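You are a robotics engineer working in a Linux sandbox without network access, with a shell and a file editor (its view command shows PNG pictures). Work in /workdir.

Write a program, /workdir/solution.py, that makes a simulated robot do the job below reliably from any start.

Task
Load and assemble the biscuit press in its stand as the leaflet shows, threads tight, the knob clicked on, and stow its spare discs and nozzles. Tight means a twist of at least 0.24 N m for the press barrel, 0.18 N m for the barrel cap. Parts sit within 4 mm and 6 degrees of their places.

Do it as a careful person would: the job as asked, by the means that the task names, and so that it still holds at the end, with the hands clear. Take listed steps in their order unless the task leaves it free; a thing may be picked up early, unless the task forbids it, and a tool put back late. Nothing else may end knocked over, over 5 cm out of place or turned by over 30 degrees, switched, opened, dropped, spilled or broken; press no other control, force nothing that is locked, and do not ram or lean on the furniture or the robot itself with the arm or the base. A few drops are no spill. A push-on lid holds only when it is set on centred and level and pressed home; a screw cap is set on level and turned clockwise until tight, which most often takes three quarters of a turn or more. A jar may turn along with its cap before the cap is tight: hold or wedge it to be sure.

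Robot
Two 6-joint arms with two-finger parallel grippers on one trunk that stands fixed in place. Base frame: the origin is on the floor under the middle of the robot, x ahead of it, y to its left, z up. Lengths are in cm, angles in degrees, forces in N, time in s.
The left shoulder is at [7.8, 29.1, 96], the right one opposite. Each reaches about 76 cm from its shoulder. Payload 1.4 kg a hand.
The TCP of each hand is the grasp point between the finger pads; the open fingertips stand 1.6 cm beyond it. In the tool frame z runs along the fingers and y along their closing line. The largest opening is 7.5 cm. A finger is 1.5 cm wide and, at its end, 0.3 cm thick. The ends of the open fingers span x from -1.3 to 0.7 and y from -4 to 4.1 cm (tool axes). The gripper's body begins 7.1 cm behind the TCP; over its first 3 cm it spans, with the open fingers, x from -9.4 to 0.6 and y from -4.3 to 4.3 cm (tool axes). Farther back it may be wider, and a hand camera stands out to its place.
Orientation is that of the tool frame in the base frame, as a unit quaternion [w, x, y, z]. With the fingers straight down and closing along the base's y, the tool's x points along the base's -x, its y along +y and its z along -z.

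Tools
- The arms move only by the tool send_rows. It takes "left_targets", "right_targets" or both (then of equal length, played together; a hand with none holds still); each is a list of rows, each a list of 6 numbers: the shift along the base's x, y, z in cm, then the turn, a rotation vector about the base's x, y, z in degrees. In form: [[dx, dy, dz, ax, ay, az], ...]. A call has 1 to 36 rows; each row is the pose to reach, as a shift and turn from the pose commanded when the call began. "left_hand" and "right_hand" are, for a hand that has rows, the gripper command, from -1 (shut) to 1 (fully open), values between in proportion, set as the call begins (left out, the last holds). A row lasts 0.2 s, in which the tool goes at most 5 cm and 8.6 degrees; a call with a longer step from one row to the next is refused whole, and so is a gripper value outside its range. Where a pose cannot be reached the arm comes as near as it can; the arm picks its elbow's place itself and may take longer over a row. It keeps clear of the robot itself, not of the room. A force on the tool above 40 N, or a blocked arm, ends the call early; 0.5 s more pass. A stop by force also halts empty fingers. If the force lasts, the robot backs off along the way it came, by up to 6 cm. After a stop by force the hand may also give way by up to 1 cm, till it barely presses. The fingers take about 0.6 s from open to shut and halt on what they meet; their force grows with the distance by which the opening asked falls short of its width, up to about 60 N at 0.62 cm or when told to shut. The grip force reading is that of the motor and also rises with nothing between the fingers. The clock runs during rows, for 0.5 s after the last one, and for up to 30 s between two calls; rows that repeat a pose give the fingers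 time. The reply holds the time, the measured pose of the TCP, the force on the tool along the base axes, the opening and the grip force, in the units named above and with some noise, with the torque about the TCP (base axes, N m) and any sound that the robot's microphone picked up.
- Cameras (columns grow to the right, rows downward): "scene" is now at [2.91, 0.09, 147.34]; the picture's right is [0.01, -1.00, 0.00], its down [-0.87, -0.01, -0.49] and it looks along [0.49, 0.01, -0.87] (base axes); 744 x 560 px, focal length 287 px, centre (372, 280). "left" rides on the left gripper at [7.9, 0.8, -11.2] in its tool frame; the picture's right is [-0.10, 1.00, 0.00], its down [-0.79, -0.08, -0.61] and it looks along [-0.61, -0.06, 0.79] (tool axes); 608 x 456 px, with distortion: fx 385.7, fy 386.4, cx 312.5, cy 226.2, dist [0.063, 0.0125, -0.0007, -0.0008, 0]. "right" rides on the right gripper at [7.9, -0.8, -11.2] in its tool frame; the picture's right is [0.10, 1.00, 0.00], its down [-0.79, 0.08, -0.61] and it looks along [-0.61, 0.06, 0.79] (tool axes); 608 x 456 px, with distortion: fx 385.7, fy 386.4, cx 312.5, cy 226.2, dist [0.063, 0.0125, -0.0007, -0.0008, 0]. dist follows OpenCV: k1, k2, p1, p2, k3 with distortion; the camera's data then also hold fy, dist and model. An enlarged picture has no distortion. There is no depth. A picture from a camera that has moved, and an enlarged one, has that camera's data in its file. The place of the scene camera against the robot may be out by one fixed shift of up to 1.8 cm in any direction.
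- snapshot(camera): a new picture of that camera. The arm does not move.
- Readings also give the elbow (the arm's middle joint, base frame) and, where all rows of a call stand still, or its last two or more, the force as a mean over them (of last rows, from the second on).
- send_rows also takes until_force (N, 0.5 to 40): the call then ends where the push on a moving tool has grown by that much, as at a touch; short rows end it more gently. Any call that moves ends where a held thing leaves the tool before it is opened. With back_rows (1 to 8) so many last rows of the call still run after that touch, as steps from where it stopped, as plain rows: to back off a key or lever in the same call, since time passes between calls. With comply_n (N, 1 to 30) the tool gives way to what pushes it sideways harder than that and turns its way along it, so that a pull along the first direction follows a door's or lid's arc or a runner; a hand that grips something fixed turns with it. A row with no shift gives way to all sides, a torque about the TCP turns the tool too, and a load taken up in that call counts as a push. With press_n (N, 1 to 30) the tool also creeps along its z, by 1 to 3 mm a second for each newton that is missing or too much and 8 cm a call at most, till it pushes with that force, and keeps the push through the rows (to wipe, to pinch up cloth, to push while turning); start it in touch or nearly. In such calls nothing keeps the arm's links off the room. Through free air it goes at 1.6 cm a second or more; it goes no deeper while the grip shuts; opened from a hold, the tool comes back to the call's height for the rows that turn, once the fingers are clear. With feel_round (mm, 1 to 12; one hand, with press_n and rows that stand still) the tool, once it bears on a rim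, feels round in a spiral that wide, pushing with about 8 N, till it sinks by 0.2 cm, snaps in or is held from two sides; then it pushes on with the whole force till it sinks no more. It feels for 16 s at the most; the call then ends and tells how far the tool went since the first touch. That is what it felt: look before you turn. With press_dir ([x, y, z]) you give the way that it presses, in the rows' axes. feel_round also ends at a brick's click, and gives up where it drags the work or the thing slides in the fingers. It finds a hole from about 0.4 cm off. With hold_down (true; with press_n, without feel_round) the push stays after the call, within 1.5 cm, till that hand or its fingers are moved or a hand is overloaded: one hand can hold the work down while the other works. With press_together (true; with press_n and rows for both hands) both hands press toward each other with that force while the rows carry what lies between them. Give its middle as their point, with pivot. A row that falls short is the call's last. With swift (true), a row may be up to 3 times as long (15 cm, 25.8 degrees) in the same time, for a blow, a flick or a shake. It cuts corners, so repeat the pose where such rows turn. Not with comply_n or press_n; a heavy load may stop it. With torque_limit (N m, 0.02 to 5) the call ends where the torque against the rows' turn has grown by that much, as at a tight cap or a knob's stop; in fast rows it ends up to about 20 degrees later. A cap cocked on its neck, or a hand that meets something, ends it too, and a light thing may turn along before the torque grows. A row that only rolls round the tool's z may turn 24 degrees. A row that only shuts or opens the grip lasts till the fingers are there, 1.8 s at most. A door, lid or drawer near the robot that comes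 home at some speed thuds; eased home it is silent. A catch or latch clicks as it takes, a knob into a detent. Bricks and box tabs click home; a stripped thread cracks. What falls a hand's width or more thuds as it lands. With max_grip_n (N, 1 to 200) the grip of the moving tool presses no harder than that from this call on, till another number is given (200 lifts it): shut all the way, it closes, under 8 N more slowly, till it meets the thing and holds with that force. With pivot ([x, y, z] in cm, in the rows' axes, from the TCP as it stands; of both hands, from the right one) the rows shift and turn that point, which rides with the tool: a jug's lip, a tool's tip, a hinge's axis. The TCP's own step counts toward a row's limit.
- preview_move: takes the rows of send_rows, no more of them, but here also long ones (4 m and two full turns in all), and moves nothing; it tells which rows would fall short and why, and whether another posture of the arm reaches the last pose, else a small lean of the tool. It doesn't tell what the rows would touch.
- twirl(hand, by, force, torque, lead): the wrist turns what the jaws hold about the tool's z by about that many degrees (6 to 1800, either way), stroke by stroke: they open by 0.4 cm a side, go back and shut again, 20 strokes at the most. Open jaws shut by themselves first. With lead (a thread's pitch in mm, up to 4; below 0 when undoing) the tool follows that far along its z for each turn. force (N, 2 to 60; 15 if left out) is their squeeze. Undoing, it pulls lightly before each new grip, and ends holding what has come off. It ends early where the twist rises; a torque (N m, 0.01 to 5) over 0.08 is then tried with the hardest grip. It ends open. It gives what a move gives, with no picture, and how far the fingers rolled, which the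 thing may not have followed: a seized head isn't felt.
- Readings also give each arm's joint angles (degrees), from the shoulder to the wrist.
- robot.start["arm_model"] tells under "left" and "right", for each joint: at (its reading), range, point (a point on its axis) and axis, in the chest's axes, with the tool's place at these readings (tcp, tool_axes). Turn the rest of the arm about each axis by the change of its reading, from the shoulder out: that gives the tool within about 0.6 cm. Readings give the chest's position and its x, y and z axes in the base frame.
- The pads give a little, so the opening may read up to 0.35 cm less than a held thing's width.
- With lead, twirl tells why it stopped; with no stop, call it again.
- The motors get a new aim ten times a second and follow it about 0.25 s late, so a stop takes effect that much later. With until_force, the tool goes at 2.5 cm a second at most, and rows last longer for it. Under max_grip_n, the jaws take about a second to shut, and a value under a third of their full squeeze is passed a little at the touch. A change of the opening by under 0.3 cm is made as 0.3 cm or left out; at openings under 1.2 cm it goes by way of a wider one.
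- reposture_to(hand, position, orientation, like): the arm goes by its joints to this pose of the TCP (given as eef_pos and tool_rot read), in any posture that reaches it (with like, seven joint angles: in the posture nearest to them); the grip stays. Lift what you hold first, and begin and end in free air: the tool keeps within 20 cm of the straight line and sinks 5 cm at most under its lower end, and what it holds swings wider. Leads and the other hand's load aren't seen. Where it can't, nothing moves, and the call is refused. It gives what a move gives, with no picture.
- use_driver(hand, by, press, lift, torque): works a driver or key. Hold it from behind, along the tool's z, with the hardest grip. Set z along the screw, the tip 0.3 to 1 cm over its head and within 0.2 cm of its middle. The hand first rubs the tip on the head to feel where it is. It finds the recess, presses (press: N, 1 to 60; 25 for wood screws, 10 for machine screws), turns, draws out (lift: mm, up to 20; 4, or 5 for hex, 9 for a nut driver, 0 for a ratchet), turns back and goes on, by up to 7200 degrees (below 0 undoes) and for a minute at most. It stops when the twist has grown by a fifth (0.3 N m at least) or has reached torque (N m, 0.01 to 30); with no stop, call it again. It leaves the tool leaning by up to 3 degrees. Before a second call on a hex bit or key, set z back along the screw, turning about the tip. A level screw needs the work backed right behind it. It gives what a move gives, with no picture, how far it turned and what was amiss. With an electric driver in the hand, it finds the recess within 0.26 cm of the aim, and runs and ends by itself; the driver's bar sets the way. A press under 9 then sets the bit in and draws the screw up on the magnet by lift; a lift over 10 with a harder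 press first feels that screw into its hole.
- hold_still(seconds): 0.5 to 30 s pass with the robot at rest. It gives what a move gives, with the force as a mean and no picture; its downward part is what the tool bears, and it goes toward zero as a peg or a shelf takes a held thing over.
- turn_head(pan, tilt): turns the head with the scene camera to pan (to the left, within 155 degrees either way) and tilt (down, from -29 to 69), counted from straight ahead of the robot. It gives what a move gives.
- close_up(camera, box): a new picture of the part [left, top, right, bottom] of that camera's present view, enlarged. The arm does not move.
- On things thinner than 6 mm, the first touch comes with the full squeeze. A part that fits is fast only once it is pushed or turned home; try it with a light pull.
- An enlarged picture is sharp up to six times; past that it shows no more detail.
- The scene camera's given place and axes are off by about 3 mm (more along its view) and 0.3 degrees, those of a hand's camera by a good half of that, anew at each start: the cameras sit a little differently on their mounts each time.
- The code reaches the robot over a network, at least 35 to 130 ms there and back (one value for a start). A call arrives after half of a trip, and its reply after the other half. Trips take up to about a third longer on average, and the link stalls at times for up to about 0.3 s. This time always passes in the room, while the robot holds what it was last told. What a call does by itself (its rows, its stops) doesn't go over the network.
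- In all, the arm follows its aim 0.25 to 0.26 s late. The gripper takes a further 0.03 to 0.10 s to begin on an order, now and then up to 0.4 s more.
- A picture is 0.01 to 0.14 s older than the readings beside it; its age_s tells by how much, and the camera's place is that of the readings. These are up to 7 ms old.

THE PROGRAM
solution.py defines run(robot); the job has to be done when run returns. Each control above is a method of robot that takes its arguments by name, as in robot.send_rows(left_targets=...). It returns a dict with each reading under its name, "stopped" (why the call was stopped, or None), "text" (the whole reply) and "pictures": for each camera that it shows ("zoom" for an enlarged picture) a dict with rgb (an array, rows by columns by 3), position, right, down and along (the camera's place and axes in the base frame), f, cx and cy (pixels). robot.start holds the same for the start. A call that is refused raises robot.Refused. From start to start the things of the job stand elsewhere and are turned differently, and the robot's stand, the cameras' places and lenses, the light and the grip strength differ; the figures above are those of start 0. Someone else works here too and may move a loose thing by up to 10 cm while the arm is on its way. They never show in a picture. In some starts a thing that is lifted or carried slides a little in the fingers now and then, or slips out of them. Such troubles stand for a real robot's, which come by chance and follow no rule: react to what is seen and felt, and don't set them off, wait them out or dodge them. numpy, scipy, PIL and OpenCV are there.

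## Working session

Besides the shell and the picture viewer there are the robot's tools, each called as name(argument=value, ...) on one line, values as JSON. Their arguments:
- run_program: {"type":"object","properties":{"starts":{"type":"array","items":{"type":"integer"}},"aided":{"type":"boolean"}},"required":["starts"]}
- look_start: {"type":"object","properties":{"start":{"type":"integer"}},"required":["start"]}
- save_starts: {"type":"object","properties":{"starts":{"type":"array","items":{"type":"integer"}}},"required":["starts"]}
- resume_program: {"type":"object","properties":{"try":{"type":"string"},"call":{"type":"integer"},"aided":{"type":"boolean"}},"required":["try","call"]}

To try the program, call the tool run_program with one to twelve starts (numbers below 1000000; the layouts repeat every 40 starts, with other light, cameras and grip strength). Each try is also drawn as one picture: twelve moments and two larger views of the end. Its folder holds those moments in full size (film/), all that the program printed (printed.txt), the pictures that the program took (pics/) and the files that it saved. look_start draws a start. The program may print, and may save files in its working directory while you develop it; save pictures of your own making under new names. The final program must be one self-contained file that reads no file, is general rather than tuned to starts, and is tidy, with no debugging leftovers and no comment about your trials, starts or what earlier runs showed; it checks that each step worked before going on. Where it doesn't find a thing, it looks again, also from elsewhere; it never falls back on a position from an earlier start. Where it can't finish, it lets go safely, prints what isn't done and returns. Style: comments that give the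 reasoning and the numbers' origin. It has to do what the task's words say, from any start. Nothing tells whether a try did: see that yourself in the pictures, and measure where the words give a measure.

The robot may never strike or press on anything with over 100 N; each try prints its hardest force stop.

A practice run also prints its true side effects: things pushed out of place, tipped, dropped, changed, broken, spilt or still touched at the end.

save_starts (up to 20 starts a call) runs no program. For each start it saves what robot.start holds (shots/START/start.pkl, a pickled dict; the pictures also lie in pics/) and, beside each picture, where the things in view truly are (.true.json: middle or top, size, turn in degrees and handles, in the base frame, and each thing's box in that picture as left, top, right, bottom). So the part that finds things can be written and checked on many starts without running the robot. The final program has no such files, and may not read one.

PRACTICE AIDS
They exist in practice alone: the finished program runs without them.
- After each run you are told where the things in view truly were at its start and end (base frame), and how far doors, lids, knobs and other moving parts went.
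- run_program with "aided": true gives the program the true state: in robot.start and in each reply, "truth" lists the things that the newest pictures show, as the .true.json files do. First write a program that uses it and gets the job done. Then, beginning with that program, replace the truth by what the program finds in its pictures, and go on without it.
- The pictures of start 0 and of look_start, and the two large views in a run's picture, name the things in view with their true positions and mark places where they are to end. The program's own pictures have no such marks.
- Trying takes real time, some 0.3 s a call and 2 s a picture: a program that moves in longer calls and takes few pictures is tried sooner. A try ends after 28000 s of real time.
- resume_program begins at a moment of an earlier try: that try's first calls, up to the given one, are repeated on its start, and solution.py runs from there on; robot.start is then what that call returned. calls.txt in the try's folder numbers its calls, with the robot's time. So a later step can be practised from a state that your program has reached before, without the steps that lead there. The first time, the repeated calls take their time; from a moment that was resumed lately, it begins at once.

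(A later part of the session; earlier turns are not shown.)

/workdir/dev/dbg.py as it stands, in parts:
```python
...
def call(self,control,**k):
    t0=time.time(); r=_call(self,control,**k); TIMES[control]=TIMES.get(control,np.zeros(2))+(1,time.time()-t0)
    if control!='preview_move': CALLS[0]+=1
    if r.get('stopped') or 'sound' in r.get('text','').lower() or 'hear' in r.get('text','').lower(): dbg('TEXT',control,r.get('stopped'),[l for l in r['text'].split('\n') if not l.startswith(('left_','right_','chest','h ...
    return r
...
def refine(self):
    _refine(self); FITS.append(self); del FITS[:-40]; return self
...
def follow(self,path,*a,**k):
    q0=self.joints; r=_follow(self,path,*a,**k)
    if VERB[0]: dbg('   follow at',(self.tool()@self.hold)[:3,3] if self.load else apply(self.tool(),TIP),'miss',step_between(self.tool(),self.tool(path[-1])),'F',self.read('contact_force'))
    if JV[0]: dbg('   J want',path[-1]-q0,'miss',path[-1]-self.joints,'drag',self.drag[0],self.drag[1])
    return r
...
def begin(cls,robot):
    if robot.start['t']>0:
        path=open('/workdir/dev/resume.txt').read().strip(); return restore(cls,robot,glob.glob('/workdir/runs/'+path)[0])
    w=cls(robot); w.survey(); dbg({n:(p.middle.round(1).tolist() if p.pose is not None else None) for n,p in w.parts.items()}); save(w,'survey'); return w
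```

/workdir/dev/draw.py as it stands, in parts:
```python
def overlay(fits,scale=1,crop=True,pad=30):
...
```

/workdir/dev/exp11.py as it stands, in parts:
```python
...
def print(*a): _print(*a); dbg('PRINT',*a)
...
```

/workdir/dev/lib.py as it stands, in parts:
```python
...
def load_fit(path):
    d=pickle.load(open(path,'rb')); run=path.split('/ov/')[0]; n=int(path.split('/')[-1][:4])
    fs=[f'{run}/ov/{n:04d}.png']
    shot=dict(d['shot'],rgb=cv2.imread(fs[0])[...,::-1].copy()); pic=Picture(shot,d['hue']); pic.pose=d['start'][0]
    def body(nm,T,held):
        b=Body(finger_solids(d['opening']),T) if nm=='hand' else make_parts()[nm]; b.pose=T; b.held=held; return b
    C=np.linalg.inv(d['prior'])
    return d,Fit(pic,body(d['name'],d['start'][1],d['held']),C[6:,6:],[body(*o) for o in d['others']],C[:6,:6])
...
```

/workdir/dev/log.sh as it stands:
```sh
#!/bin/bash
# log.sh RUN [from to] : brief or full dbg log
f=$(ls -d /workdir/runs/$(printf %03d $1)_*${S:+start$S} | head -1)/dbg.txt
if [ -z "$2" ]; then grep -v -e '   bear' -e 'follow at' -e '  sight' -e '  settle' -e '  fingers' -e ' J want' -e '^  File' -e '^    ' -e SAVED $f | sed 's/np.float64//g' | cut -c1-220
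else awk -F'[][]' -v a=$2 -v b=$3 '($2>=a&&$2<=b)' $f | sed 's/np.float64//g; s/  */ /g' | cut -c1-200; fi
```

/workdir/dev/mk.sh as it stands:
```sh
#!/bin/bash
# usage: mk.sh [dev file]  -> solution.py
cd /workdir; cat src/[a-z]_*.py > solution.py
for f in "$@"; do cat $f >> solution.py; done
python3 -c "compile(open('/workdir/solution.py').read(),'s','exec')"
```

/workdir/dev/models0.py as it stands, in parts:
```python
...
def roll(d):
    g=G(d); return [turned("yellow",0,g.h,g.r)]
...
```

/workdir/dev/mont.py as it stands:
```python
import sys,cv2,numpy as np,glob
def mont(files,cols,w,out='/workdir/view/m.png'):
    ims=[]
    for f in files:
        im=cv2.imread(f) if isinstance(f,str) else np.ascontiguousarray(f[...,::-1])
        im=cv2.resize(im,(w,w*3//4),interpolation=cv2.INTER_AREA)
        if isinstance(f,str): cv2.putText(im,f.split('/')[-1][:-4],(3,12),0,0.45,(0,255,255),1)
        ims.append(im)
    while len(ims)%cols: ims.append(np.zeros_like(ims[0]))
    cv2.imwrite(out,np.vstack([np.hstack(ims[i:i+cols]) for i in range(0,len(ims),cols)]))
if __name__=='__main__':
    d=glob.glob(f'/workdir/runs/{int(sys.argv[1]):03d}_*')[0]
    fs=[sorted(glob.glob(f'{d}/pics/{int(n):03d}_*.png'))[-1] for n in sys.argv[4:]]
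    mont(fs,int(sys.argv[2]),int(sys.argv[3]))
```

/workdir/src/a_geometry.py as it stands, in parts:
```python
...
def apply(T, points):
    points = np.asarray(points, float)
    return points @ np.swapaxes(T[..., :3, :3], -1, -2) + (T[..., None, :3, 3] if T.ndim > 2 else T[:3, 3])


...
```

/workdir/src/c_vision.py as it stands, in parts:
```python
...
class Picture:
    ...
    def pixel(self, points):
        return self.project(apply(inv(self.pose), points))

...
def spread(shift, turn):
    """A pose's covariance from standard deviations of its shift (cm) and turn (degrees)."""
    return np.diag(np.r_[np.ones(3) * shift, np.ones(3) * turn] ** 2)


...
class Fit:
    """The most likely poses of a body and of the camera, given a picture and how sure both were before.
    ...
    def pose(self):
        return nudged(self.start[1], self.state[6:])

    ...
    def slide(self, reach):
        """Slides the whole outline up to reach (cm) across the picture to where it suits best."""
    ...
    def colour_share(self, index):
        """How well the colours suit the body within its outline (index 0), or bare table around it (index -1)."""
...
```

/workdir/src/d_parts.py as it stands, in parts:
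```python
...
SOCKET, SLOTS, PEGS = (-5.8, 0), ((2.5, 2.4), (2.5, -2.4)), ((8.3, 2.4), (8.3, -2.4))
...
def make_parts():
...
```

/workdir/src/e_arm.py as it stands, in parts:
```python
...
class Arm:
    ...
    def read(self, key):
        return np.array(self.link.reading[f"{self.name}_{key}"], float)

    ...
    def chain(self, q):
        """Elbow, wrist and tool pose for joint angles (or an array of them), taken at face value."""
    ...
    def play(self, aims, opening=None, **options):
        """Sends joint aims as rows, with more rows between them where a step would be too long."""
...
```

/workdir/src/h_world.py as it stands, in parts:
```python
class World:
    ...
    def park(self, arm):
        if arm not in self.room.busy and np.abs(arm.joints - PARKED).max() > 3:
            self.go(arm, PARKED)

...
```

resume_program(try="039_start1", call=619, aided=true)

```text
start 1: the program ran to its end; ended at 1543 s after 243 calls; force stops 0; side effects: none; picture: runs/040_start1/film.png
truly, at the start (base frame, cm): press stand middle [49.5, -2.2, 74.9], turned -102.0 degrees; six-sided end ring middle [32.3, 18.6, 73.8], turned -115.0 degrees; pattern disc middle [39.7, -21.3, 75.4], turned -76.0 degrees; pattern disc middle [43.5, -27.8, 76.4], turned -76.0 degrees; pattern disc middle [39.2, -28.9, 76.4], turned -76.0 degrees; chilled dough roll middle [32.7, 5.4, 75.9], turned 81.0 degrees; plunger middle [48.5, 17.3, 77.6], turned 163.0 degrees; piping nozzle middle [33.2, -9.8, 74.9], turned 10.0 degrees; piping nozzle middle [39.3, -8.5, 74.9], turned 8.0 degrees; press barrel middle [55.5, 27.6, 75.3], turned 158.0 degrees; barrel cap middle [41.2, 34.7, 73.7], turned 164.0 degrees; plunger knob middle [33.1, 28.0, 74.4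], turned 79.0 degrees; saucer middle [32.7, 5.4, 73.6], turned 81.0 degrees; drying block middle [40.6, -25.0, 74.4], turned -76.0 degrees; leaflet middle [67.9, -1.0, 86.3], turned -90.0 degrees; pineapple biscuit middle [32.3, 48.6, 74.5], turned -70.0 degrees
truly, at the end (base frame, cm): press stand middle [49.2, -2.0, 74.9], turned -105.0 degrees; six-sided end ring middle [56.1, 1.3, 75.5], turned 140.0 degrees; pattern disc middle [56.0, 1.4, 75.4], turned -151.0 degrees; pattern disc middle [43.5, -27.8, 76.4], turned -76.0 degrees; pattern disc middle [39.2, -28.9, 76.4], turned -76.0 degrees; chilled dough roll middle [57.6, 0.8, 77.5], turned -94.0 degrees; plunger middle [61.4, -0.2, 83.4], turned 38.0 degrees; piping nozzle middle [33.2, -9.8, 74.9], turned 10.0 degrees; piping nozzle middle [39.3, -8.5, 74.9], turned 8.0 degrees; press barrel middle [58.8, 0.5, 79.7], turned 11.0 degrees; barrel cap middle [61.7, -0.4, 84.1], turned -71.0 degrees; plunger knob middle [51.3, 2.7, 76.8], turned -13.0 degrees; pineapple biscuit middle [32.3, 48.6, 74.5], turned -70.0 degrees; pineapple biscuit middle [32.3, 54.5, 74.5], turned -110.0 degrees; pineapple biscuit middle [32.3, 60.4, 74.5], turned -150.0 degrees; pineapple biscuit middle [38.2, 48.6, 74.5], turned 170.0 degrees
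knob: the knob is not where it was
knob: the fingers missed the rod
knob: the fingers missed the rod
knob: the fingers missed the rod
knob: the fingers missed the rod
Stopped because the knob could not be put in place. Not done: knob, blue disc, yellow disc, first nozzle, second nozzle.
```

```bash
cd /workdir; dev/log.sh 40 619 745 | grep -v "follow at" | cut -c1-190 | sed 's/ drag.*//' | head -150
```

```text
[620] fingers 5.6 -> 5.58 0.2
[621] J want [-13.62 -38.59 59.8 -32.06 27.18 83.76] miss [-13.42 -45.79 62.6 -40.76 24.48 100.66]
[622] sight knob False sc 0.00 col 0.60 seen 0 cam [0. 0. 0. 0. 0. 0.] body [0. 0. 0. 0. 0. 0.]
[622] PRINT knob: the knob is not where it was
[625] J want [-63.9 -59. 35.6 -6.4 24.6 98.4] miss [ 3.4 0.4 -0.7 1. 2.7 4.1]
[629] look_round {'stand': [50, -1, 76], 'drying': [42, -24, 75], 'saucer': [33, 6, 74], 'knob': [34, 29, 75], 'blue d': [40, -28, 77], 'yellow': [44, -27, 77], 'first ': [34, -9, 76], 'seco
[629] find None 0.9s
[630] fingers 5.6 -> 5.58 0.1
[631] J want [ 53.87 13.46 26.41 -33.46 2.43 7.02] miss [ 2.27 -1.44 -1.49 1.44 2.13 2.82]
[632] sight knob True sc 0.58 col 0.96 seen 24 cam [ 0.01 0.01 0.11 0.02 -0.06 -0. ] body [-0.56 -0.09 -0.01 -0.01 0.04 -0.13]
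[633] J want [ 6.92 1.01 5.24 -4.02 24.31 98.11] miss [ 1.52 1.01 -5.16 6.38 -0.09 3.21]
[634] sight knob True sc 0.47 col 0.89 seen 23 cam [ 0. -0.04 0.07 0.35 -0.04 -0.01] body [-0.02 0.04 -0.01 -0.32 0.03 2.69]
[635] J want [ 0.95 5.62 -3.72 1.1 -0.9 5.44] miss [ 1.25 0.92 -4.02 5. 0.5 2.64]
[636] J want [ 1.25 0.92 -4.02 5. 0.5 2.64] miss [ 1.35 0.52 -4.42 6.7 -0.3 2.64]
[637] J want [ 1.35 0.52 -4.42 6.7 -0.3 2.64] miss [ 1.35 0.32 -3.82 6.7 0.4 2.14]
[638] J want [ 1.35 0.32 -3.82 6.7 0.4 2.14] miss [ 1.65 0.12 -3.42 6.6 -0.2 2.44]
[639] J want [ 1.65 0.12 -3.42 6.6 -0.2 2.44] miss [ 1.35 0.12 -3.72 6.5 0.1 2.14]
[640] J want [ 1.35 0.12 -3.72 6.5 0.1 2.14] miss [ 1.35 0.12 -3.92 6.6 -0.1 2.14]
[641] J want [ 1.35 0.12 -3.92 6.6 -0.1 2.14] miss [ 1.25 0.12 -3.82 6.5 0.1 1.94]
[641] settle 7 calls, miss [ 0.14 -0.56 1.1 ] [0.49 2.04 0.56]
[642] J want [ 1.25 4.78 -2.57 0.59 0.1 1.94] miss [ 1.15 0.38 -3.87 3.89 -0.1 2.14]
[643] sight knob True sc 0.36 col 0.75 seen 24 cam [ 0.08 -0.07 -0.04 0.61 -0.08 -0.02] body [-0.29 0.03 -0.01 -0.59 0.04 0.62]
[644] J want [ 0.45 -0.18 -2.87 3.34 -1.22 1.98] miss [ 0.85 1.72 -3.57 5.64 0.08 2.08]
[645] J want [ 0.85 1.72 -3.57 5.64 0.08 2.08] miss [ 1.05 0.42 -3.37 5.94 0.08 2.08]
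[646] J want [ 1.05 0.42 -3.37 5.94 0.08 2.08] miss [ 1.05 0.42 -3.37 5.94 0.08 2.18]
[647] J want [ 1.05 0.42 -3.37 5.94 0.08 2.18] miss [ 1.05 0.52 -3.47 6.04 0.08 2.08]
[648] J want [ 1.05 0.52 -3.47 6.04 0.08 2.08] miss [ 1.05 0.52 -3.47 6.04 -0.02 2.08]
[649] J want [ 1.05 0.52 -3.47 6.04 -0.02 2.08] miss [ 1.05 0.42 -3.37 5.94 0.08 2.18]
[650] J want [ 1.05 0.42 -3.37 5.94 0.08 2.18] miss [ 1.15 0.42 -3.47 6.04 0.18 2.58]
[650] settle 7 calls, miss [ 0.1 -0.46 0.74] [0.57 2.03 1.29]
[651] fingers 0 -> 3.46 22.2
[652] J want [-0. -7.92 -2.11 10.03 0. 0. ] miss [ 1.3 2.08 -4.11 6.33 0. 2. ]
[652] take ('left', (1.9), 'tilt', (23.0)) 0.5s
[653] J want [ 24.43 4.51 -45.71 21.86 -21.35 -92.84] miss [ 1.43 -0.29 -2.21 1.06 2.75 1.56]
[654] sight stand True sc 0.70 col 0.95 seen 210 cam [ 0.04 0.14 -0.1 -0.21 -0.01 -0.18] body [-0.01 -0.03 0. 0. 0. 0.38]
[654] sight plunger True sc 0.35 col 0.80 seen 12 cam [0.04 0.04 0.01 0. 0.02 0.01] body [-0.01 -0.01 -0. 0.49 -0.55 -0. ]
[654] sight_load knob True sc 0.30 col 0.82 seen 21 cam [-0. 0. 0. -0. -0. 0.] body [ 0.11 -0.07 -0.2 2.03 0.38 -1.39]
[655] J want [ 0.36 29.9 -49.14 16.68 2.3 2.59] miss [ 0.96 2.6 -6.74 3.48 2.3 0.79]
[656] J want [ 0.96 2.02 -3.42 0.74 2.3 0.79] miss [ 1.06 1.72 -5.42 1.54 2.4 0.69]
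[657] J want [ 1.06 1.72 -5.42 1.54 2.4 0.69] miss [ 1.06 1.32 -4.32 1.54 2.4 0.69]
[658] J want [ 1.06 1.32 -4.32 1.54 2.4 0.69] miss [ 1.06 1.32 -4.72 1.54 2.3 0.69]
[659] J want [ 1.06 1.32 -4.72 1.54 2.3 0.69] miss [ 1.06 1.32 -5.32 1.54 2.4 0.79]
[660] J want [ 1.06 1.32 -5.32 1.54 2.4 0.79] miss [ 0.96 1.32 -4.72 1.54 2.3 0.69]
[661] J want [ 0.96 1.32 -4.72 1.54 2.3 0.69] miss [ 0.96 1.32 -5.22 1.54 2.4 0.69]
[662] J want [ 0.96 1.32 -5.22 1.54 2.4 0.69] miss [ 0.96 1.42 -5.12 1.64 2.3 0.79]
[662] settle 7 calls, miss [ 1. -0.75 1.28] [ 0.64 -2.64 0.65]
[663] sight stand True sc 0.82 col 0.97 seen 94 cam [-0.16 0.05 -0.15 -0.14 -0.23 0. ] body [ 0.06 -0.02 0. 0. 0. -0.11]
[663] sight plunger False sc 0.00 col 0.72 seen 2 cam [0. 0. 0. 0. 0. 0.] body [0. 0. 0. 0. 0. 0.]
[663] sight_load knob True sc 0.23 col 0.82 seen 21 cam [-0. -0. -0. -0. 0. -0.] body [ 0.02 0.06 -0. 1.1 -0.87 -1.03]
[664] J want [ 0.36 3.02 -8.22 3.55 1.08 1.52] miss [ 0.56 2.32 -6.52 3.35 1.38 0.92]
[665] J want [ 0.56 2.32 -6.52 3.35 1.38 0.92] miss [ 0.66 2.12 -6.32 3.15 1.58 0.92]
[666] J want [ 0.66 2.12 -6.32 3.15 1.58 0.92] miss [ 0.66 1.72 -5.22 2.65 1.58 0.82]
[667] J want [ 0.66 1.72 -5.22 2.65 1.58 0.82] miss [ 0.66 1.82 -6.12 2.65 1.58 0.72]
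[668] J want [ 0.66 1.82 -6.12 2.65 1.58 0.72] miss [ 0.66 1.62 -5.12 2.55 1.58 0.62]
[669] J want [ 0.66 1.62 -5.12 2.55 1.58 0.62] miss [ 0.66 1.62 -6.02 2.55 1.58 0.72]
[670] J want [ 0.66 1.62 -6.02 2.55 1.58 0.72] miss [ 0.66 1.62 -6.22 2.55 1.58 0.62]
[670] settle 7 calls, miss [ 1. -0.69 1.6 ] [ 0.14 -2.35 0.51]
[671] sight stand True sc 0.83 col 0.97 seen 87 cam [-0.06 -0.02 -0.03 -0.05 -0.16 -0.08] body [ 0.03 0.04 -0. 0. 0. 0.18]
[671] sight plunger False sc 0.00 col 0.71 seen 2 cam [0. 0. 0. 0. 0. 0.] body [0. 0. 0. 0. 0. 0.]
[671] sight_load knob True sc 0.26 col 0.83 seen 21 cam [ 0. -0. -0. -0. 0. -0.] body [-0.06 0.06 0.04 1.18 0.02 -0.89]
[672] J want [ 0.22 0.87 -4.58 1.14 0.85 1.67] miss [ 0.62 0.87 -4.78 1.24 1.25 0.77]
[673] J want [ 0.62 0.87 -4.78 1.24 1.25 0.77] miss [ 0.82 0.87 -5.28 1.44 1.65 0.87]
[674] J want [ 0.82 0.87 -5.28 1.44 1.65 0.87] miss [ 0.92 0.97 -5.38 1.44 1.75 0.77]
[675] J want [ 0.92 0.97 -5.38 1.44 1.75 0.77] miss [ 0.82 0.97 -5.28 1.74 1.75 0.77]
[676] J want [ 0.82 0.97 -5.28 1.74 1.75 0.77] miss [ 0.82 0.97 -5.88 1.74 1.75 0.67]
[677] J want [ 0.82 0.97 -5.88 1.74 1.75 0.67] miss [ 0.92 0.97 -5.28 1.74 1.75 0.67]
[678] J want [ 0.92 0.97 -5.28 1.74 1.75 0.67] miss [ 0.92 0.97 -5.98 1.74 1.75 0.77]
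[678] settle 7 calls, miss [ 1.25 -1.02 2.1 ] [-0.3 -3.46 0.45]
[679] sight stand True sc 0.82 col 0.96 seen 101 cam [-0.04 -0.01 -0.07 0. -0.07 0.01] body [ 0.02 0.01 0. -0. 0. -0.07]
[679] sight plunger False sc 0.00 col 0.60 seen 0 cam [0. 0. 0. 0. 0. 0.] body [0. 0. 0. 0. 0. 0.]
[679] sight_load knob True sc 0.26 col 0.83 seen 21 cam [ 0. -0. -0. 0. -0. 0.] body [-0.05 0.02 -0. 0.1 1.21 0.21]
[680] J want [ 1.03 0.02 -6.48 2.16 2.09 0.4 ] miss [ 0.93 1.82 -5.58 2.16 2.09 0.3 ]
[681] J want [ 0.93 1.3 -2.37 -0.54 2.09 0.3 ] miss [ 1.03 1.4 -4.07 1.96 2.09 0.3 ]
[682] J want [ 1.03 1.4 -4.07 1.96 2.09 0.3 ] miss [ 0.93 1.3 -5.07 1.96 2.09 0.3 ]
[683] J want [ 0.93 1.3 -5.07 1.96 2.09 0.3 ] miss [ 0.93 1.2 -4.67 1.96 2.09 0.3 ]
[684] J want [ 0.93 1.2 -4.67 1.96 2.09 0.3 ] miss [ 0.93 1.2 -4.17 1.96 2.09 0.3 ]
[685] J want [ 0.93 1.2 -4.17 1.96 2.09 0.3 ] miss [ 0.93 1.2 -4.67 1.96 2.09 0.3 ]
[686] J want [ 0.93 1.2 -4.67 1.96 2.09 0.3 ] miss [ 0.93 0.9 -3.77 1.76 2.09 0.3 ]
[687] J want [ 0.93 0.9 -3.77 1.76 2.09 0.3 ] miss [ 0.93 0.8 -4.57 1.66 2.09 0.3 ]
[687] settle 7 calls, miss [ 0.86 -0.67 1.53] [ 0.62 -2.68 0.19]
[687] lower 0.016083199441325746 0.0s
[688] TEXT send_rows None ["left joints allow a turn about the tool's z of: [120.0, -110.0]", 'heard: thud']
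[688] fingers 4.4 -> 4.43 0.0
[689] J want [ 0. 2.16 -13.04 10.88 0. 0. ] miss [ 0.7 2.06 -7.04 3.68 1.5 0.4 ]
[690] J want [ 0.91 -17.18 28.22 -11.14 0.33 0.86] miss [ 0.91 1.62 -3.38 0.66 1.53 0.86]
[691] sight stand True sc 0.75 col 0.96 seen 212 cam [ 0.05 0.03 -0.01 -0.09 -0.04 -0.03] body [-0.03 -0.01 -0. 0. -0. 0.12]
[691] sight knob False sc 0.13 col 0.63 seen 25 cam [-0.04 -0.03 0. 0.01 -0.01 0. ] body [ 0.37 0.28 -0.15 3.64 2.25 -0.02]
[692] fingers 3 -> 3.02 0.0
[693] J want [-20.3 35.08 -27.94 18.48 -45.5 77.23] miss [ 0.7 3.58 -9.84 8.58 0.2 -1.57]
[694] fingers 3 -> 3.02 0.1
[695] sight stand True sc 0.73 col 0.88 seen 77 cam [ 0.1 -0.05 -0.05 0.14 -0.08 0.05] body [-0.05 0.01 0. -0. -0. 0.06]
[695] sight cap False sc 0.02 col 0.07 seen 24 cam [-0.11 0.07 0.04 -0.01 -0.17 0.02] body [ 0.01 -0.02 -0.02 0. 0.06 0. ]
[696] J want [ 2.39 2.6 -5.5 2.99 -0.18 1.08] miss [ 0.59 2.7 -9.6 7.39 0.42 -2.02]
[697] J want [ 0.59 2.7 -9.6 7.39 0.42 -2.02] miss [ 0.59 2.6 -8.6 8.49 0.42 -1.32]
[698] J want [ 0.59 2.6 -8.6 8.49 0.42 -1.32] miss [ 0.49 2.6 -8.9 8.49 0.32 -1.22]
[699] J want [ 0.49 2.6 -8.9 8.49 0.32 -1.22] miss [ 0.49 2.6 -9.2 8.49 0.22 -1.22]
[700] J want [ 0.49 2.6 -9.2 8.49 0.22 -1.22] miss [ 0.59 2.6 -9.3 8.99 0.22 -1.32]
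[701] J want [ 0.59 2.6 -9.3 8.99 0.22 -1.32] miss [ 0.59 2.6 -9.2 8.89 0.22 -1.32]
[702] J want [ 0.59 2.6 -9.2 8.89 0.22 -1.32] miss [ 0.59 2.7 -9.5 8.89 0.22 -1.32]
[702] settle 7 calls, miss [ 0.67 -0.55 1.73] [ 0.32 0.97 -1.37]
[703] fingers 3 -> 3.02 0.0
[704] sight stand True sc 0.72 col 0.90 seen 76 cam [ 0.02 0.08 -0.02 -0.04 0.08 0.04] body [-0. -0.05 0. 0. -0. -0.09]
[704] sight cap False sc 0.02 col 0.10 seen 24 cam [-0.03 0.02 0.02 0.01 -0.08 0. ] body [ 0. -0.01 -0.01 0. 0.05 -0. ]
[705] J want [ 3.65 1.11 -6.27 2.97 0.23 3.83] miss [ 0.55 1.21 -9.87 7.87 0.13 -2.27]
[706] J want [ 0.55 1.21 -9.87 7.87 0.13 -2.27] miss [ 0.45 1.21 -9.17 9.27 0.13 -1.47]
[707] J want [ 0.45 1.21 -9.17 9.27 0.13 -1.47] miss [ 0.45 1.31 -9.37 9.07 0.13 -1.47]
[708] J want [ 0.45 1.31 -9.37 9.07 0.13 -1.47] miss [ 0.45 1.41 -9.37 9.27 0.13 -1.57]
[709] J want [ 0.45 1.41 -9.37 9.27 0.13 -1.57] miss [ 0.45 1.51 -8.97 9.07 0.03 -1.47]
[710] J want [ 0.45 1.51 -8.97 9.07 0.03 -1.47] miss [ 0.45 1.41 -8.17 8.87 0.03 -1.47]
[711] J want [ 0.45 1.41 -8.17 8.87 0.03 -1.47] miss [ 0.45 1.51 -9.27 9.17 0.13 -1.47]
[711] settle 7 calls, miss [ 0.85 -0.53 2.54] [ 0.2 0.19 -1.3 ]
[712] fingers 1.5 -> 1.55 0.1
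[713] sight stand True sc 0.71 col 0.93 seen 62 cam [ 0.05 0.03 -0.04 0.04 0.05 -0.01] body [-0.03 -0.04 0. -0. -0. 0.04]
[713] sight cap False sc 0.03 col 0.16 seen 17 cam [ 0.05 0.04 0.04 0.06 -0. -0.02] body [-0.02 -0.03 -0.03 0.02 -0.01 -0. ]
[714] J want [ 0.54 1.36 -8.79 8.53 0.11 -1.27] miss [ 0.44 1.36 -8.79 9.13 0.11 -1.27]
[715] J want [ 0.44 1.36 -8.79 9.13 0.11 -1.27] miss [ 0.54 1.36 -7.89 8.43 0.01 -1.07]
[716] J want [ 0.54 1.36 -7.89 8.43 0.01 -1.07] miss [ 0.54 1.36 -8.29 8.63 0.11 -1.07]
[717] J want [ 0.54 1.36 -8.29 8.63 0.11 -1.07] miss [ 0.44 1.46 -8.79 8.93 0.11 -1.07]
[718] J want [ 0.44 1.46 -8.79 8.93 0.11 -1.07] miss [ 0.54 1.46 -9.09 9.13 0.11 -1.07]
[719] J want [ 0.54 1.46 -9.09 9.13 0.11 -1.07] miss [ 0.44 1.46 -9.29 9.23 0.11 -1.07]
[720] J want [ 0.44 1.46 -9.29 9.23 0.11 -1.07] miss [ 0.44 1.46 -8.79 9.03 0.01 -1.07]
[720] settle 7 calls, miss [ 0.73 -0.52 2.42] [ 0.18 0.81 -1.07]
[720] lower -1.9713696626252357 0.0s
[721] fingers 0 -> 0.0 40.8
[722] fingers 3 -> 2.99 0.1
[723] J want [ 0. -0.42 -0.16 0.58 -0. 0. ] miss [ 0.2 1.78 -5.76 5.78 -0. -0.8 ]
[724] J want [ -4.01 5.67 -20.95 25.18 0.17 -9.89] miss [ 0.59 3.37 -9.45 8.38 0.47 -0.89]
[724] PRINT knob: the fingers missed the rod
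[726] J want [ 0. -2.1 -0.85 2.95 0. 0. ] miss [ 0.2 1.6 -6.35 6.55 0. -0.5 ]
[727] J want [ 0. -2.12 -0.94 3.06 0. 0. ] miss [ 0.2 1.18 -5.64 6.06 0. -0.5 ]
[728] J want [ 0. -2.14 -1.03 3.17 -0. 0. ] miss [ 0.2 0.86 -4.93 5.97 -0. -0.4 ]
[730] J want [-50.8 -48.1 9.9 34.5 54.7 -84.8] miss [ 2.9 -1.3 -0.7 1.1 2.1 3.2]
[734] look_round {'stand': [50, -1, 76], 'drying': [42, -24, 75], 'saucer': [33, 6, 74], 'blue d': [40, -28, 77], 'yellow': [44, -27, 77], 'first ': [34, -9, 76], 'second': [40, -8, 76]} 0.8
[734] find None 0.8s
[735] fingers 3 -> 2.99 0.0
[736] J want [ 54.79 60.92 -42.34 -8.45 -52.12 84.95] miss [ 0.19 3.32 -9.64 7.75 0.18 -0.75]
[737] fingers 3 -> 2.99 0.0
[738] sight stand True sc 0.70 col 0.91 seen 84 cam [ 0.02 0. 0.01 -0.12 0.04 -0.15] body [ 0.01 0.02 -0. 0. -0. 0.34]
[738] sight cap False sc 0.02 col 0.09 seen 24 cam [ 0.01 -0.1 0. 0.02 0.05 -0.01] body [ 0.01 0.03 0. -0.01 -0.04 -0. ]
[739] J want [ 1.86 2.6 -5.93 2.21 0.19 2.38] miss [ 0.66 2.7 -9.53 7.21 0.19 -1.02]
[740] J want [ 0.66 2.7 -9.53 7.21 0.19 -1.02] miss [ 0.66 2.7 -9.03 8.51 0.19 -0.92]
[741] J want [ 0.66 2.7 -9.03 8.51 0.19 -0.92] miss [ 0.66 2.7 -8.83 8.51 0.19 -0.92]
[742] J want [ 0.66 2.7 -8.83 8.51 0.19 -0.92] miss [ 0.66 2.6 -8.63 8.11 0.19 -0.92]
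[743] J want [ 0.66 2.6 -8.63 8.11 0.19 -0.92] miss [ 0.66 2.6 -9.53 8.71 0.19 -0.92]
[744] J want [ 0.66 2.6 -9.53 8.71 0.19 -0.92] miss [ 0.56 2.7 -9.13 8.61 0.19 -0.92]
[745] J want [ 0.56 2.7 -9.13 8.61 0.19 -0.92] miss [ 0.56 2.6 -9.13 8.51 0.19 -0.92]
[745] settle 7 calls, miss [ 0.68 -0.54 1.66] [ 0.33 1.2 -1.11]
```

View /workdir/runs/040_start1/film.png

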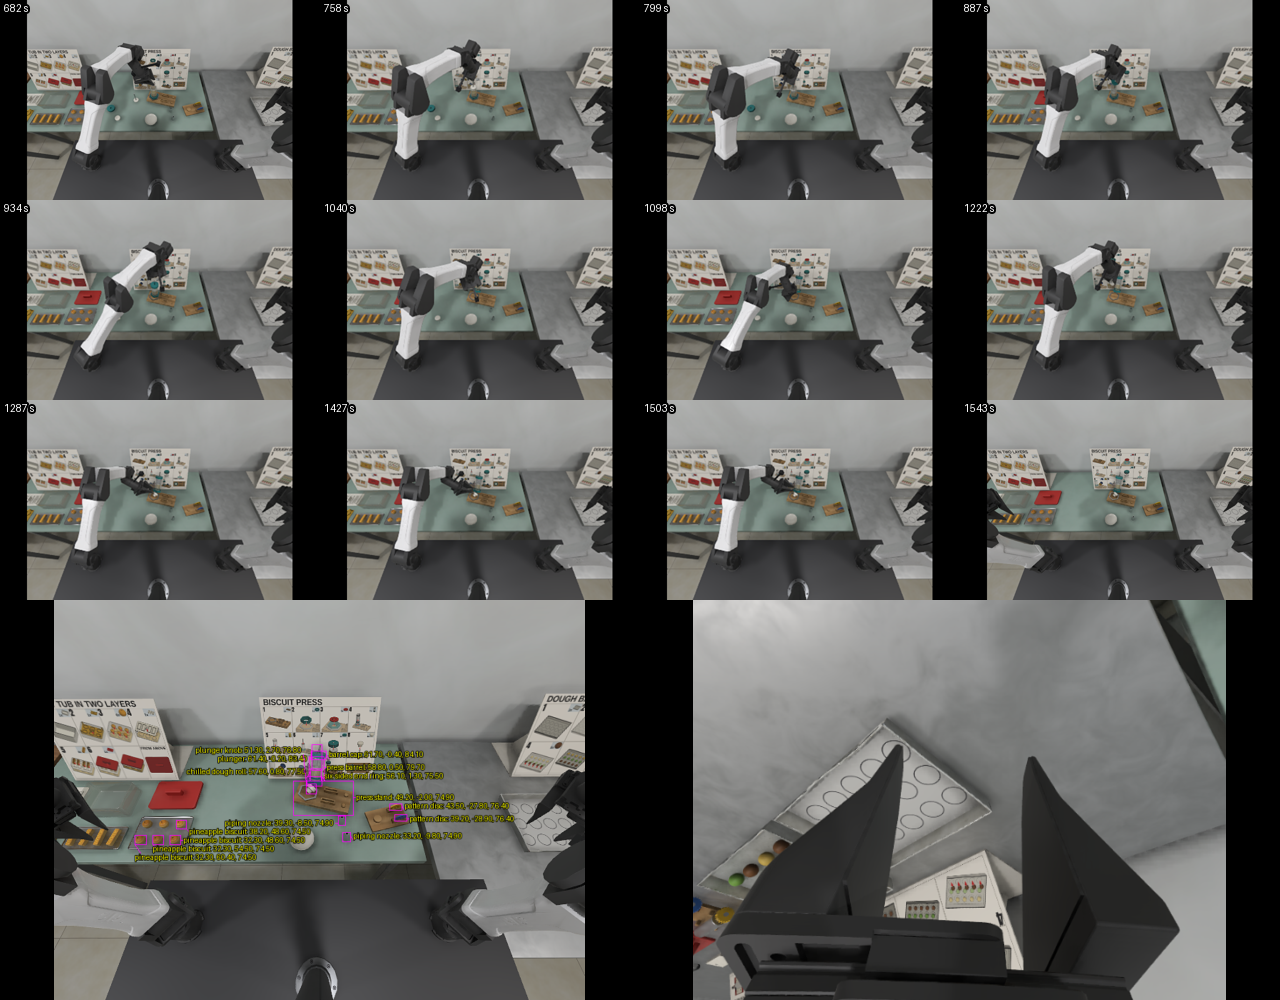

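```bash
cd /workdir; sed -n '376,381p;548,552p;612,622p' runs/039_start1/calls.txt; head -3 runs/039_start1/calls.txt; head -3 runs/040_start1/calls.txt; grep -n "TEXT" runs/039_start1/dbg.txt | head -1; grep -l reposture runs/*/solution.py
```

```text
376 679.3 s send_rows
377 681.9 s send_rows
378 681.9 s snapshot
379 683.4 s send_rows
380 686.0 s send_rows
381 686.1 s snapshot
548 992.0 s send_rows
549 994.4 s send_rows
550 1002.8 s send_rows
551 1004.5 s send_rows
552 1005.7 s send_rows
612 1152.0 s send_rows
613 1153.6 s send_rows
614 1155.1 s send_rows
615 1156.3 s send_rows
616 1158.1 s send_rows
617 1160.6 s send_rows
618 1162.4 s send_rows
619 1162.5 s snapshot
620 1164.1 s send_rows
621 1167.5 s send_rows
622 1167.5 s snapshot
1 3.2 s send_rows
2 6.9 s send_rows
3 8.1 s turn_head
1 3.2 s send_rows
2 6.9 s send_rows
3 8.1 s turn_head
146:[550] TEXT send_rows stopped in row 25 (left hand): the torque grew by the amount asked; the commanded pose is now the measured one ["left joints allow a turn about the tool's z of: [60.0, -30.0]", 'stopped in row 25 (left hand): the torque grew by the amount asked; the commanded pose is now the measured one']
runs/020_start9/solution.py
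runs/021_start9/solution.py
```

```bash
cd /workdir; cat > dev/exp12.py <<'EOF'
def run(robot):
    w=begin(Job,robot); a=w.arms[0]; JV[0]=False
    w.park(a); w.park(w.arms[1])
    q0=np.array([-20,10,80,60,90,0.0]); a.follow([q0])
    def off(tag):
        m=[]
        for s in (1,-1):
            a.play([q0-3*s]*3); a.play(list(np.linspace(q0-3*s,q0,6))+[q0]*3); m.append(a.joints-a.aim)
        print(tag,np.mean(m,0).round(2),'half band',((m[1]-m[0])/2).round(2))
    off('base')
    for k,(dq,opt) in enumerate((((0,0,0,0,0,60),dict(torque_limit=0.02)),((20,0,0,0,20,0),dict(torque_limit=0.02)))):
        try: a.play(list(np.linspace(q0,q0+dq,13)),**opt); print('no stop')
        except Stopped as e: print(str(e)[:70],a.joints-q0)
        off('after stop')
    T=a.chain(q0)[2]; t=w.link.reading['t']
    r=w.link.call('reposture_to',hand='left',position=T[:3,3].tolist(),orientation=np.roll(Rotation.from_matrix(T[:3,:3]).as_quat(),1).tolist(),like=a.read('joint angles').tolist())
    print(r['text'][:200],r['t']-t,a.joints-q0); a.aim=q0
    off('after reposture')
EOF
dev/mk.sh dev/dbg.py dev/exp12.py; echo '030_*/state_86.pkl' > dev/resume.txt
```

```text
(no output)
```

resume_program(try="030_start1", call=86)

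```text
start 1: the program ran to its end; ended at 211 s after 21 calls; force stops 0; side effects: none; picture: runs/041_start1/film.png
truly, at the start (base frame, cm): press stand middle [49.5, -2.2, 74.9], turned -102.0 degrees; six-sided end ring middle [32.3, 18.6, 73.8], turned -115.0 degrees; pattern disc middle [39.7, -21.3, 75.4], turned -76.0 degrees; pattern disc middle [43.5, -27.8, 76.4], turned -76.0 degrees; pattern disc middle [39.2, -28.9, 76.4], turned -76.0 degrees; chilled dough roll middle [32.7, 5.4, 75.9], turned 81.0 degrees; plunger middle [48.5, 17.3, 77.6], turned 163.0 degrees; piping nozzle middle [33.2, -9.8, 74.9], turned 10.0 degrees; piping nozzle middle [39.3, -8.5, 74.9], turned 8.0 degrees; press barrel middle [55.5, 27.6, 75.3], turned 158.0 degrees; barrel cap middle [41.2, 34.7, 73.7], turned 164.0 degrees; plunger knob middle [33.1, 28.0, 74.4], turned 79.0 degrees; saucer middle [32.7, 5.4, 73.6], turned 81.0 degrees; drying block middle [40.6, -25.0, 74.4], turned -76.0 degrees; leaflet middle [67.9, -1.0, 86.3], turned -90.0 degrees; pineapple biscuit middle [32.3, 48.6, 74.5], turned -70.0 degrees
truly, at the end (base frame, cm): press stand middle [49.5, -2.2, 74.9], turned -102.0 degrees; six-sided end ring middle [50.6, 3.5, 76.0], turned -162.0 degrees; pattern disc middle [50.5, 3.5, 75.8], turned -103.0 degrees; pattern disc middle [43.5, -27.8, 76.4], turned -76.0 degrees; pattern disc middle [39.2, -28.9, 76.4], turned -76.0 degrees; chilled dough roll middle [32.7, 5.4, 75.9], turned 81.0 degrees; plunger middle [48.5, 17.3, 77.6], turned 163.0 degrees; piping nozzle middle [33.2, -9.8, 74.9], turned 10.0 degrees; piping nozzle middle [39.3, -8.5, 74.9], turned 8.0 degrees; press barrel middle [55.5, 27.6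, 75.3], turned 158.0 degrees; barrel cap middle [41.2, 34.7, 73.7], turned 164.0 degrees; plunger knob middle [33.1, 28.0, 74.4], turned 79.0 degrees; pineapple biscuit middle [38.2, 48.6, 74.5], turned 170.0 degrees; pineapple biscuit middle [32.3, 48.6, 74.5], turned -70.0 degrees; pineapple biscuit middle [38.2, 54.5, 74.5], turned 130.0 degrees; tub lid middle [51.0, 54.5, 74.7], turned -90.0 degrees
base [-0.1  -0.05  0.5  -0.15 -0.05  0.  ] half band [0.5  1.25 1.2  1.35 1.15 1.  ]
no stop
after stop [-0.05  0.2   0.05  0.05 -0.15 -0.05] half band [0.45 1.5  0.85 1.55 0.95 1.05]
no stop
after stop [ 0.    0.    0.8  -0.45  0.05  0.05] half band [0.3  1.4  0.8  1.35 0.85 0.95]
t: 203.1
left_eef_pos: [42.33, 43.23, 103.14]
left_tool_rot: [0.222, -0.177, 0.958, 0.045]
left_contact_force: [0.5, 0.4, -1.9]
left_moment: [0.0, 0.05, 0.03]
left_opening: 6.44
left_finger_force: 0.0 0.6999999999999886 [0.3 1.4 1.5 0.9 0.9 1. ]
after reposture [ 0.05  0.4  -0.1   0.25 -0.05  0.05] half band [0.55 1.2  1.3  1.25 1.05 0.85]
```

```bash
cd /workdir; diff <(head -619 runs/039_start1/calls.txt) <(head -619 runs/040_start1/calls.txt) | head -8; for c in 550 577 610 619 620 621; do sed -n ${c}p runs/039_start1/calls.txt; sed -n ${c}p runs/040_start1/calls.txt; done; ls runs/040_start1/pics | head -5; python3 - <<'EOF'
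import pickle
st=pickle.load(open('/workdir/runs/039_start1/state_619.pkl','rb')); print(st['arms'][0]['aim'], st['arms'][0]['drag'])
EOF
dev/log.sh 39 614 626
```

```text
443,485c443,485
< 443 786.8 s send_rows
< 444 788.3 s send_rows
< 445 789.9 s send_rows
< 446 791.9 s send_rows
< 447 793.9 s send_rows
< 448 795.8 s send_rows
< 449 797.8 s send_rows
550 1002.8 s send_rows
550 992.4 s send_rows
577 1060.8 s send_rows
577 1051.2 s send_rows
610 1148.7 s send_rows
610 1136.6 s send_rows
619 1162.5 s snapshot
619 1149.2 s snapshot
620 1164.1 s send_rows
620 1150.7 s send_rows
621 1167.5 s send_rows
621 1152.0 s send_rows
682_left.json
682_left.png
685_left.json
685_left.png
690_zoom.json
[ 22.99350317  41.30774427  63.43009666  60.30130659  71.44324942
 -50.03888802] [[0.72116324 1.83083454 0.3        1.40380235 1.09793412 0.34      ]
 [0.33725771 2.02991284 1.63460815 1.13049182 1.62229155 1.405     ]]
[614] bear 12.0 z 87.62 lag -5.25 F [-6.5 2.4 11.9] M [ 0.09 -0.22 0.66]
[614] stroke ((104.00354482239635), (0.5700000000000001)) 0.0s
[616] fingers 6.6000000000000005 -> 6.59 0.0
[619] sight stand True sc 0.68 col 0.89 seen 127 cam [-0.01 0.01 0.05 0.05 -0.01 0.11] body [-0.01 -0.01 -0. -0. -0. -0.16]
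[619] sight cap True sc 0.75 col 0.97 seen 28 cam [ 0.01 0.01 0. 0. 0. -0. ] body [-0.07 -0.07 -0.02 0.25 -0.7 0.03]
[619] DONE cap t=1162 el cap[50.8, 3.5, 85.8]y75t0
[619] SAVED cap
[620] fingers 5.6 -> 5.58 0.1
[622] sight knob True sc 0.58 col 0.97 seen 24 cam [ 0.01 0.01 0.08 0.01 -0.05 -0. ] body [-0.57 -0.1 -0. -0. 0.03 -0.33]
[624] sight knob True sc 0.39 col 0.86 seen 25 cam [ 0.03 -0.03 0.04 0.42 -0.08 -0.02] body [-0.08 0.02 -0.01 -0.36 0.04 0.15]
```

```bash
cd /workdir; cat > dev/an28.py <<'EOF'
exec(open('/workdir/dev/lib.py').read())
import cv2
ims=[]
for f in ['033_start1/ov/0378_0','039_start1/ov/0392_0','039_start1/ov/0461_0','039_start1/ov/0619_0','039_start1/ov/0644_0','024_start9/ov/0370_0','033_start1/ov/0361_0','031_start1/ov/0347_0']:
    try: d,fit=load_fit(f'/workdir/runs/{f}.pkl')
    except Exception as e: print(f,e); continue
    fit.slide(1).refine(); pic=fit.picture; pic.pose=fit.camera
    dough=make_parts()['dough']; dough.pose=fit.pose@pose((*SOCKET,3.0)); st=fit.body; st.pose=fit.pose
    others=[st]+[b for b in fit.others if getattr(b,'name','')not in('barrel','dough') or b.held]
    g=Fit(pic,dough,spread(0.2,2),others).slide(0.4).refine()
    px=pic.pixel(apply(dough.pose,np.array([[0,0,3.5],[0,0,4.5]]))).astype(int)
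    print(f,round(g.score,2),round(g.colour_share(0),2),round(g.seen),g.state[6:],[pic.hue[min(max(y,0),455),x] for x,y in px])
    ims.append(cv2.resize(overlay([g],1.5,crop=False),(456,342)))
ims+=[ims[0]*0]*(8-len(ims)); cv2.imwrite('/workdir/view/m.png',np.vstack([np.hstack(ims[:4]),np.hstack(ims[4:])])[...,::-1])
EOF
python3 dev/an28.py
```

```text
033_start1/ov/0378_0 0.27 0.94 15 [-0.12  0.08  0.1  -0.72 -0.53 -0.01] [array([ 0.25, -0.51], dtype=float32), array([ 0.25, -0.51], dtype=float32)]
039_start1/ov/0392_0 0.04 0.13 19 [-0.05  0.06 -0.1  -0.18 -0.63  0.01] [array([ 0.16, -0.16], dtype=float32), array([ 0.18, -0.19], dtype=float32)]
039_start1/ov/0461_0 0.01 0.08 9 [-0.01  0.02  0.02 -0.44  0.09 -0.  ] [array([ 0.15, -0.13], dtype=float32), array([0.09, 0.03], dtype=float32)]
039_start1/ov/0619_0 0.03 0.09 13 [-0.38 -0.05 -0.02  0.23 -3.15 -0.01] [array([ 0.08, -0.01], dtype=float32), array([0.08, 0.02], dtype=float32)]
039_start1/ov/0644_0 0.02 0.06 9 [ 0.01 -0.03  0.    0.19  0.02  0.  ] [array([ 0.15, -0.1 ], dtype=float32), array([0.1 , 0.02], dtype=float32)]
024_start9/ov/0370_0 0.14 0.47 20 [-0.21  0.17  0.02  0.61  0.85  0.02] [array([ 0.16, -0.17], dtype=float32), array([ 0.23, -0.49], dtype=float32)]
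033_start1/ov/0361_0 0.01 0.14 6 [-0.05  0.04 -0.    0.25 -0.38 -0.  ] [array([ 0.24, -0.49], dtype=float32), array([ 0.24, -0.51], dtype=float32)]
031_start1/ov/0347_0 0.01 0.02 18 [ 0.05  0.01  0.04  1.15  0.23 -0.01] [array([0.11, 0.02], dtype=float32), array([0.09, 0.02], dtype=float32)]
```

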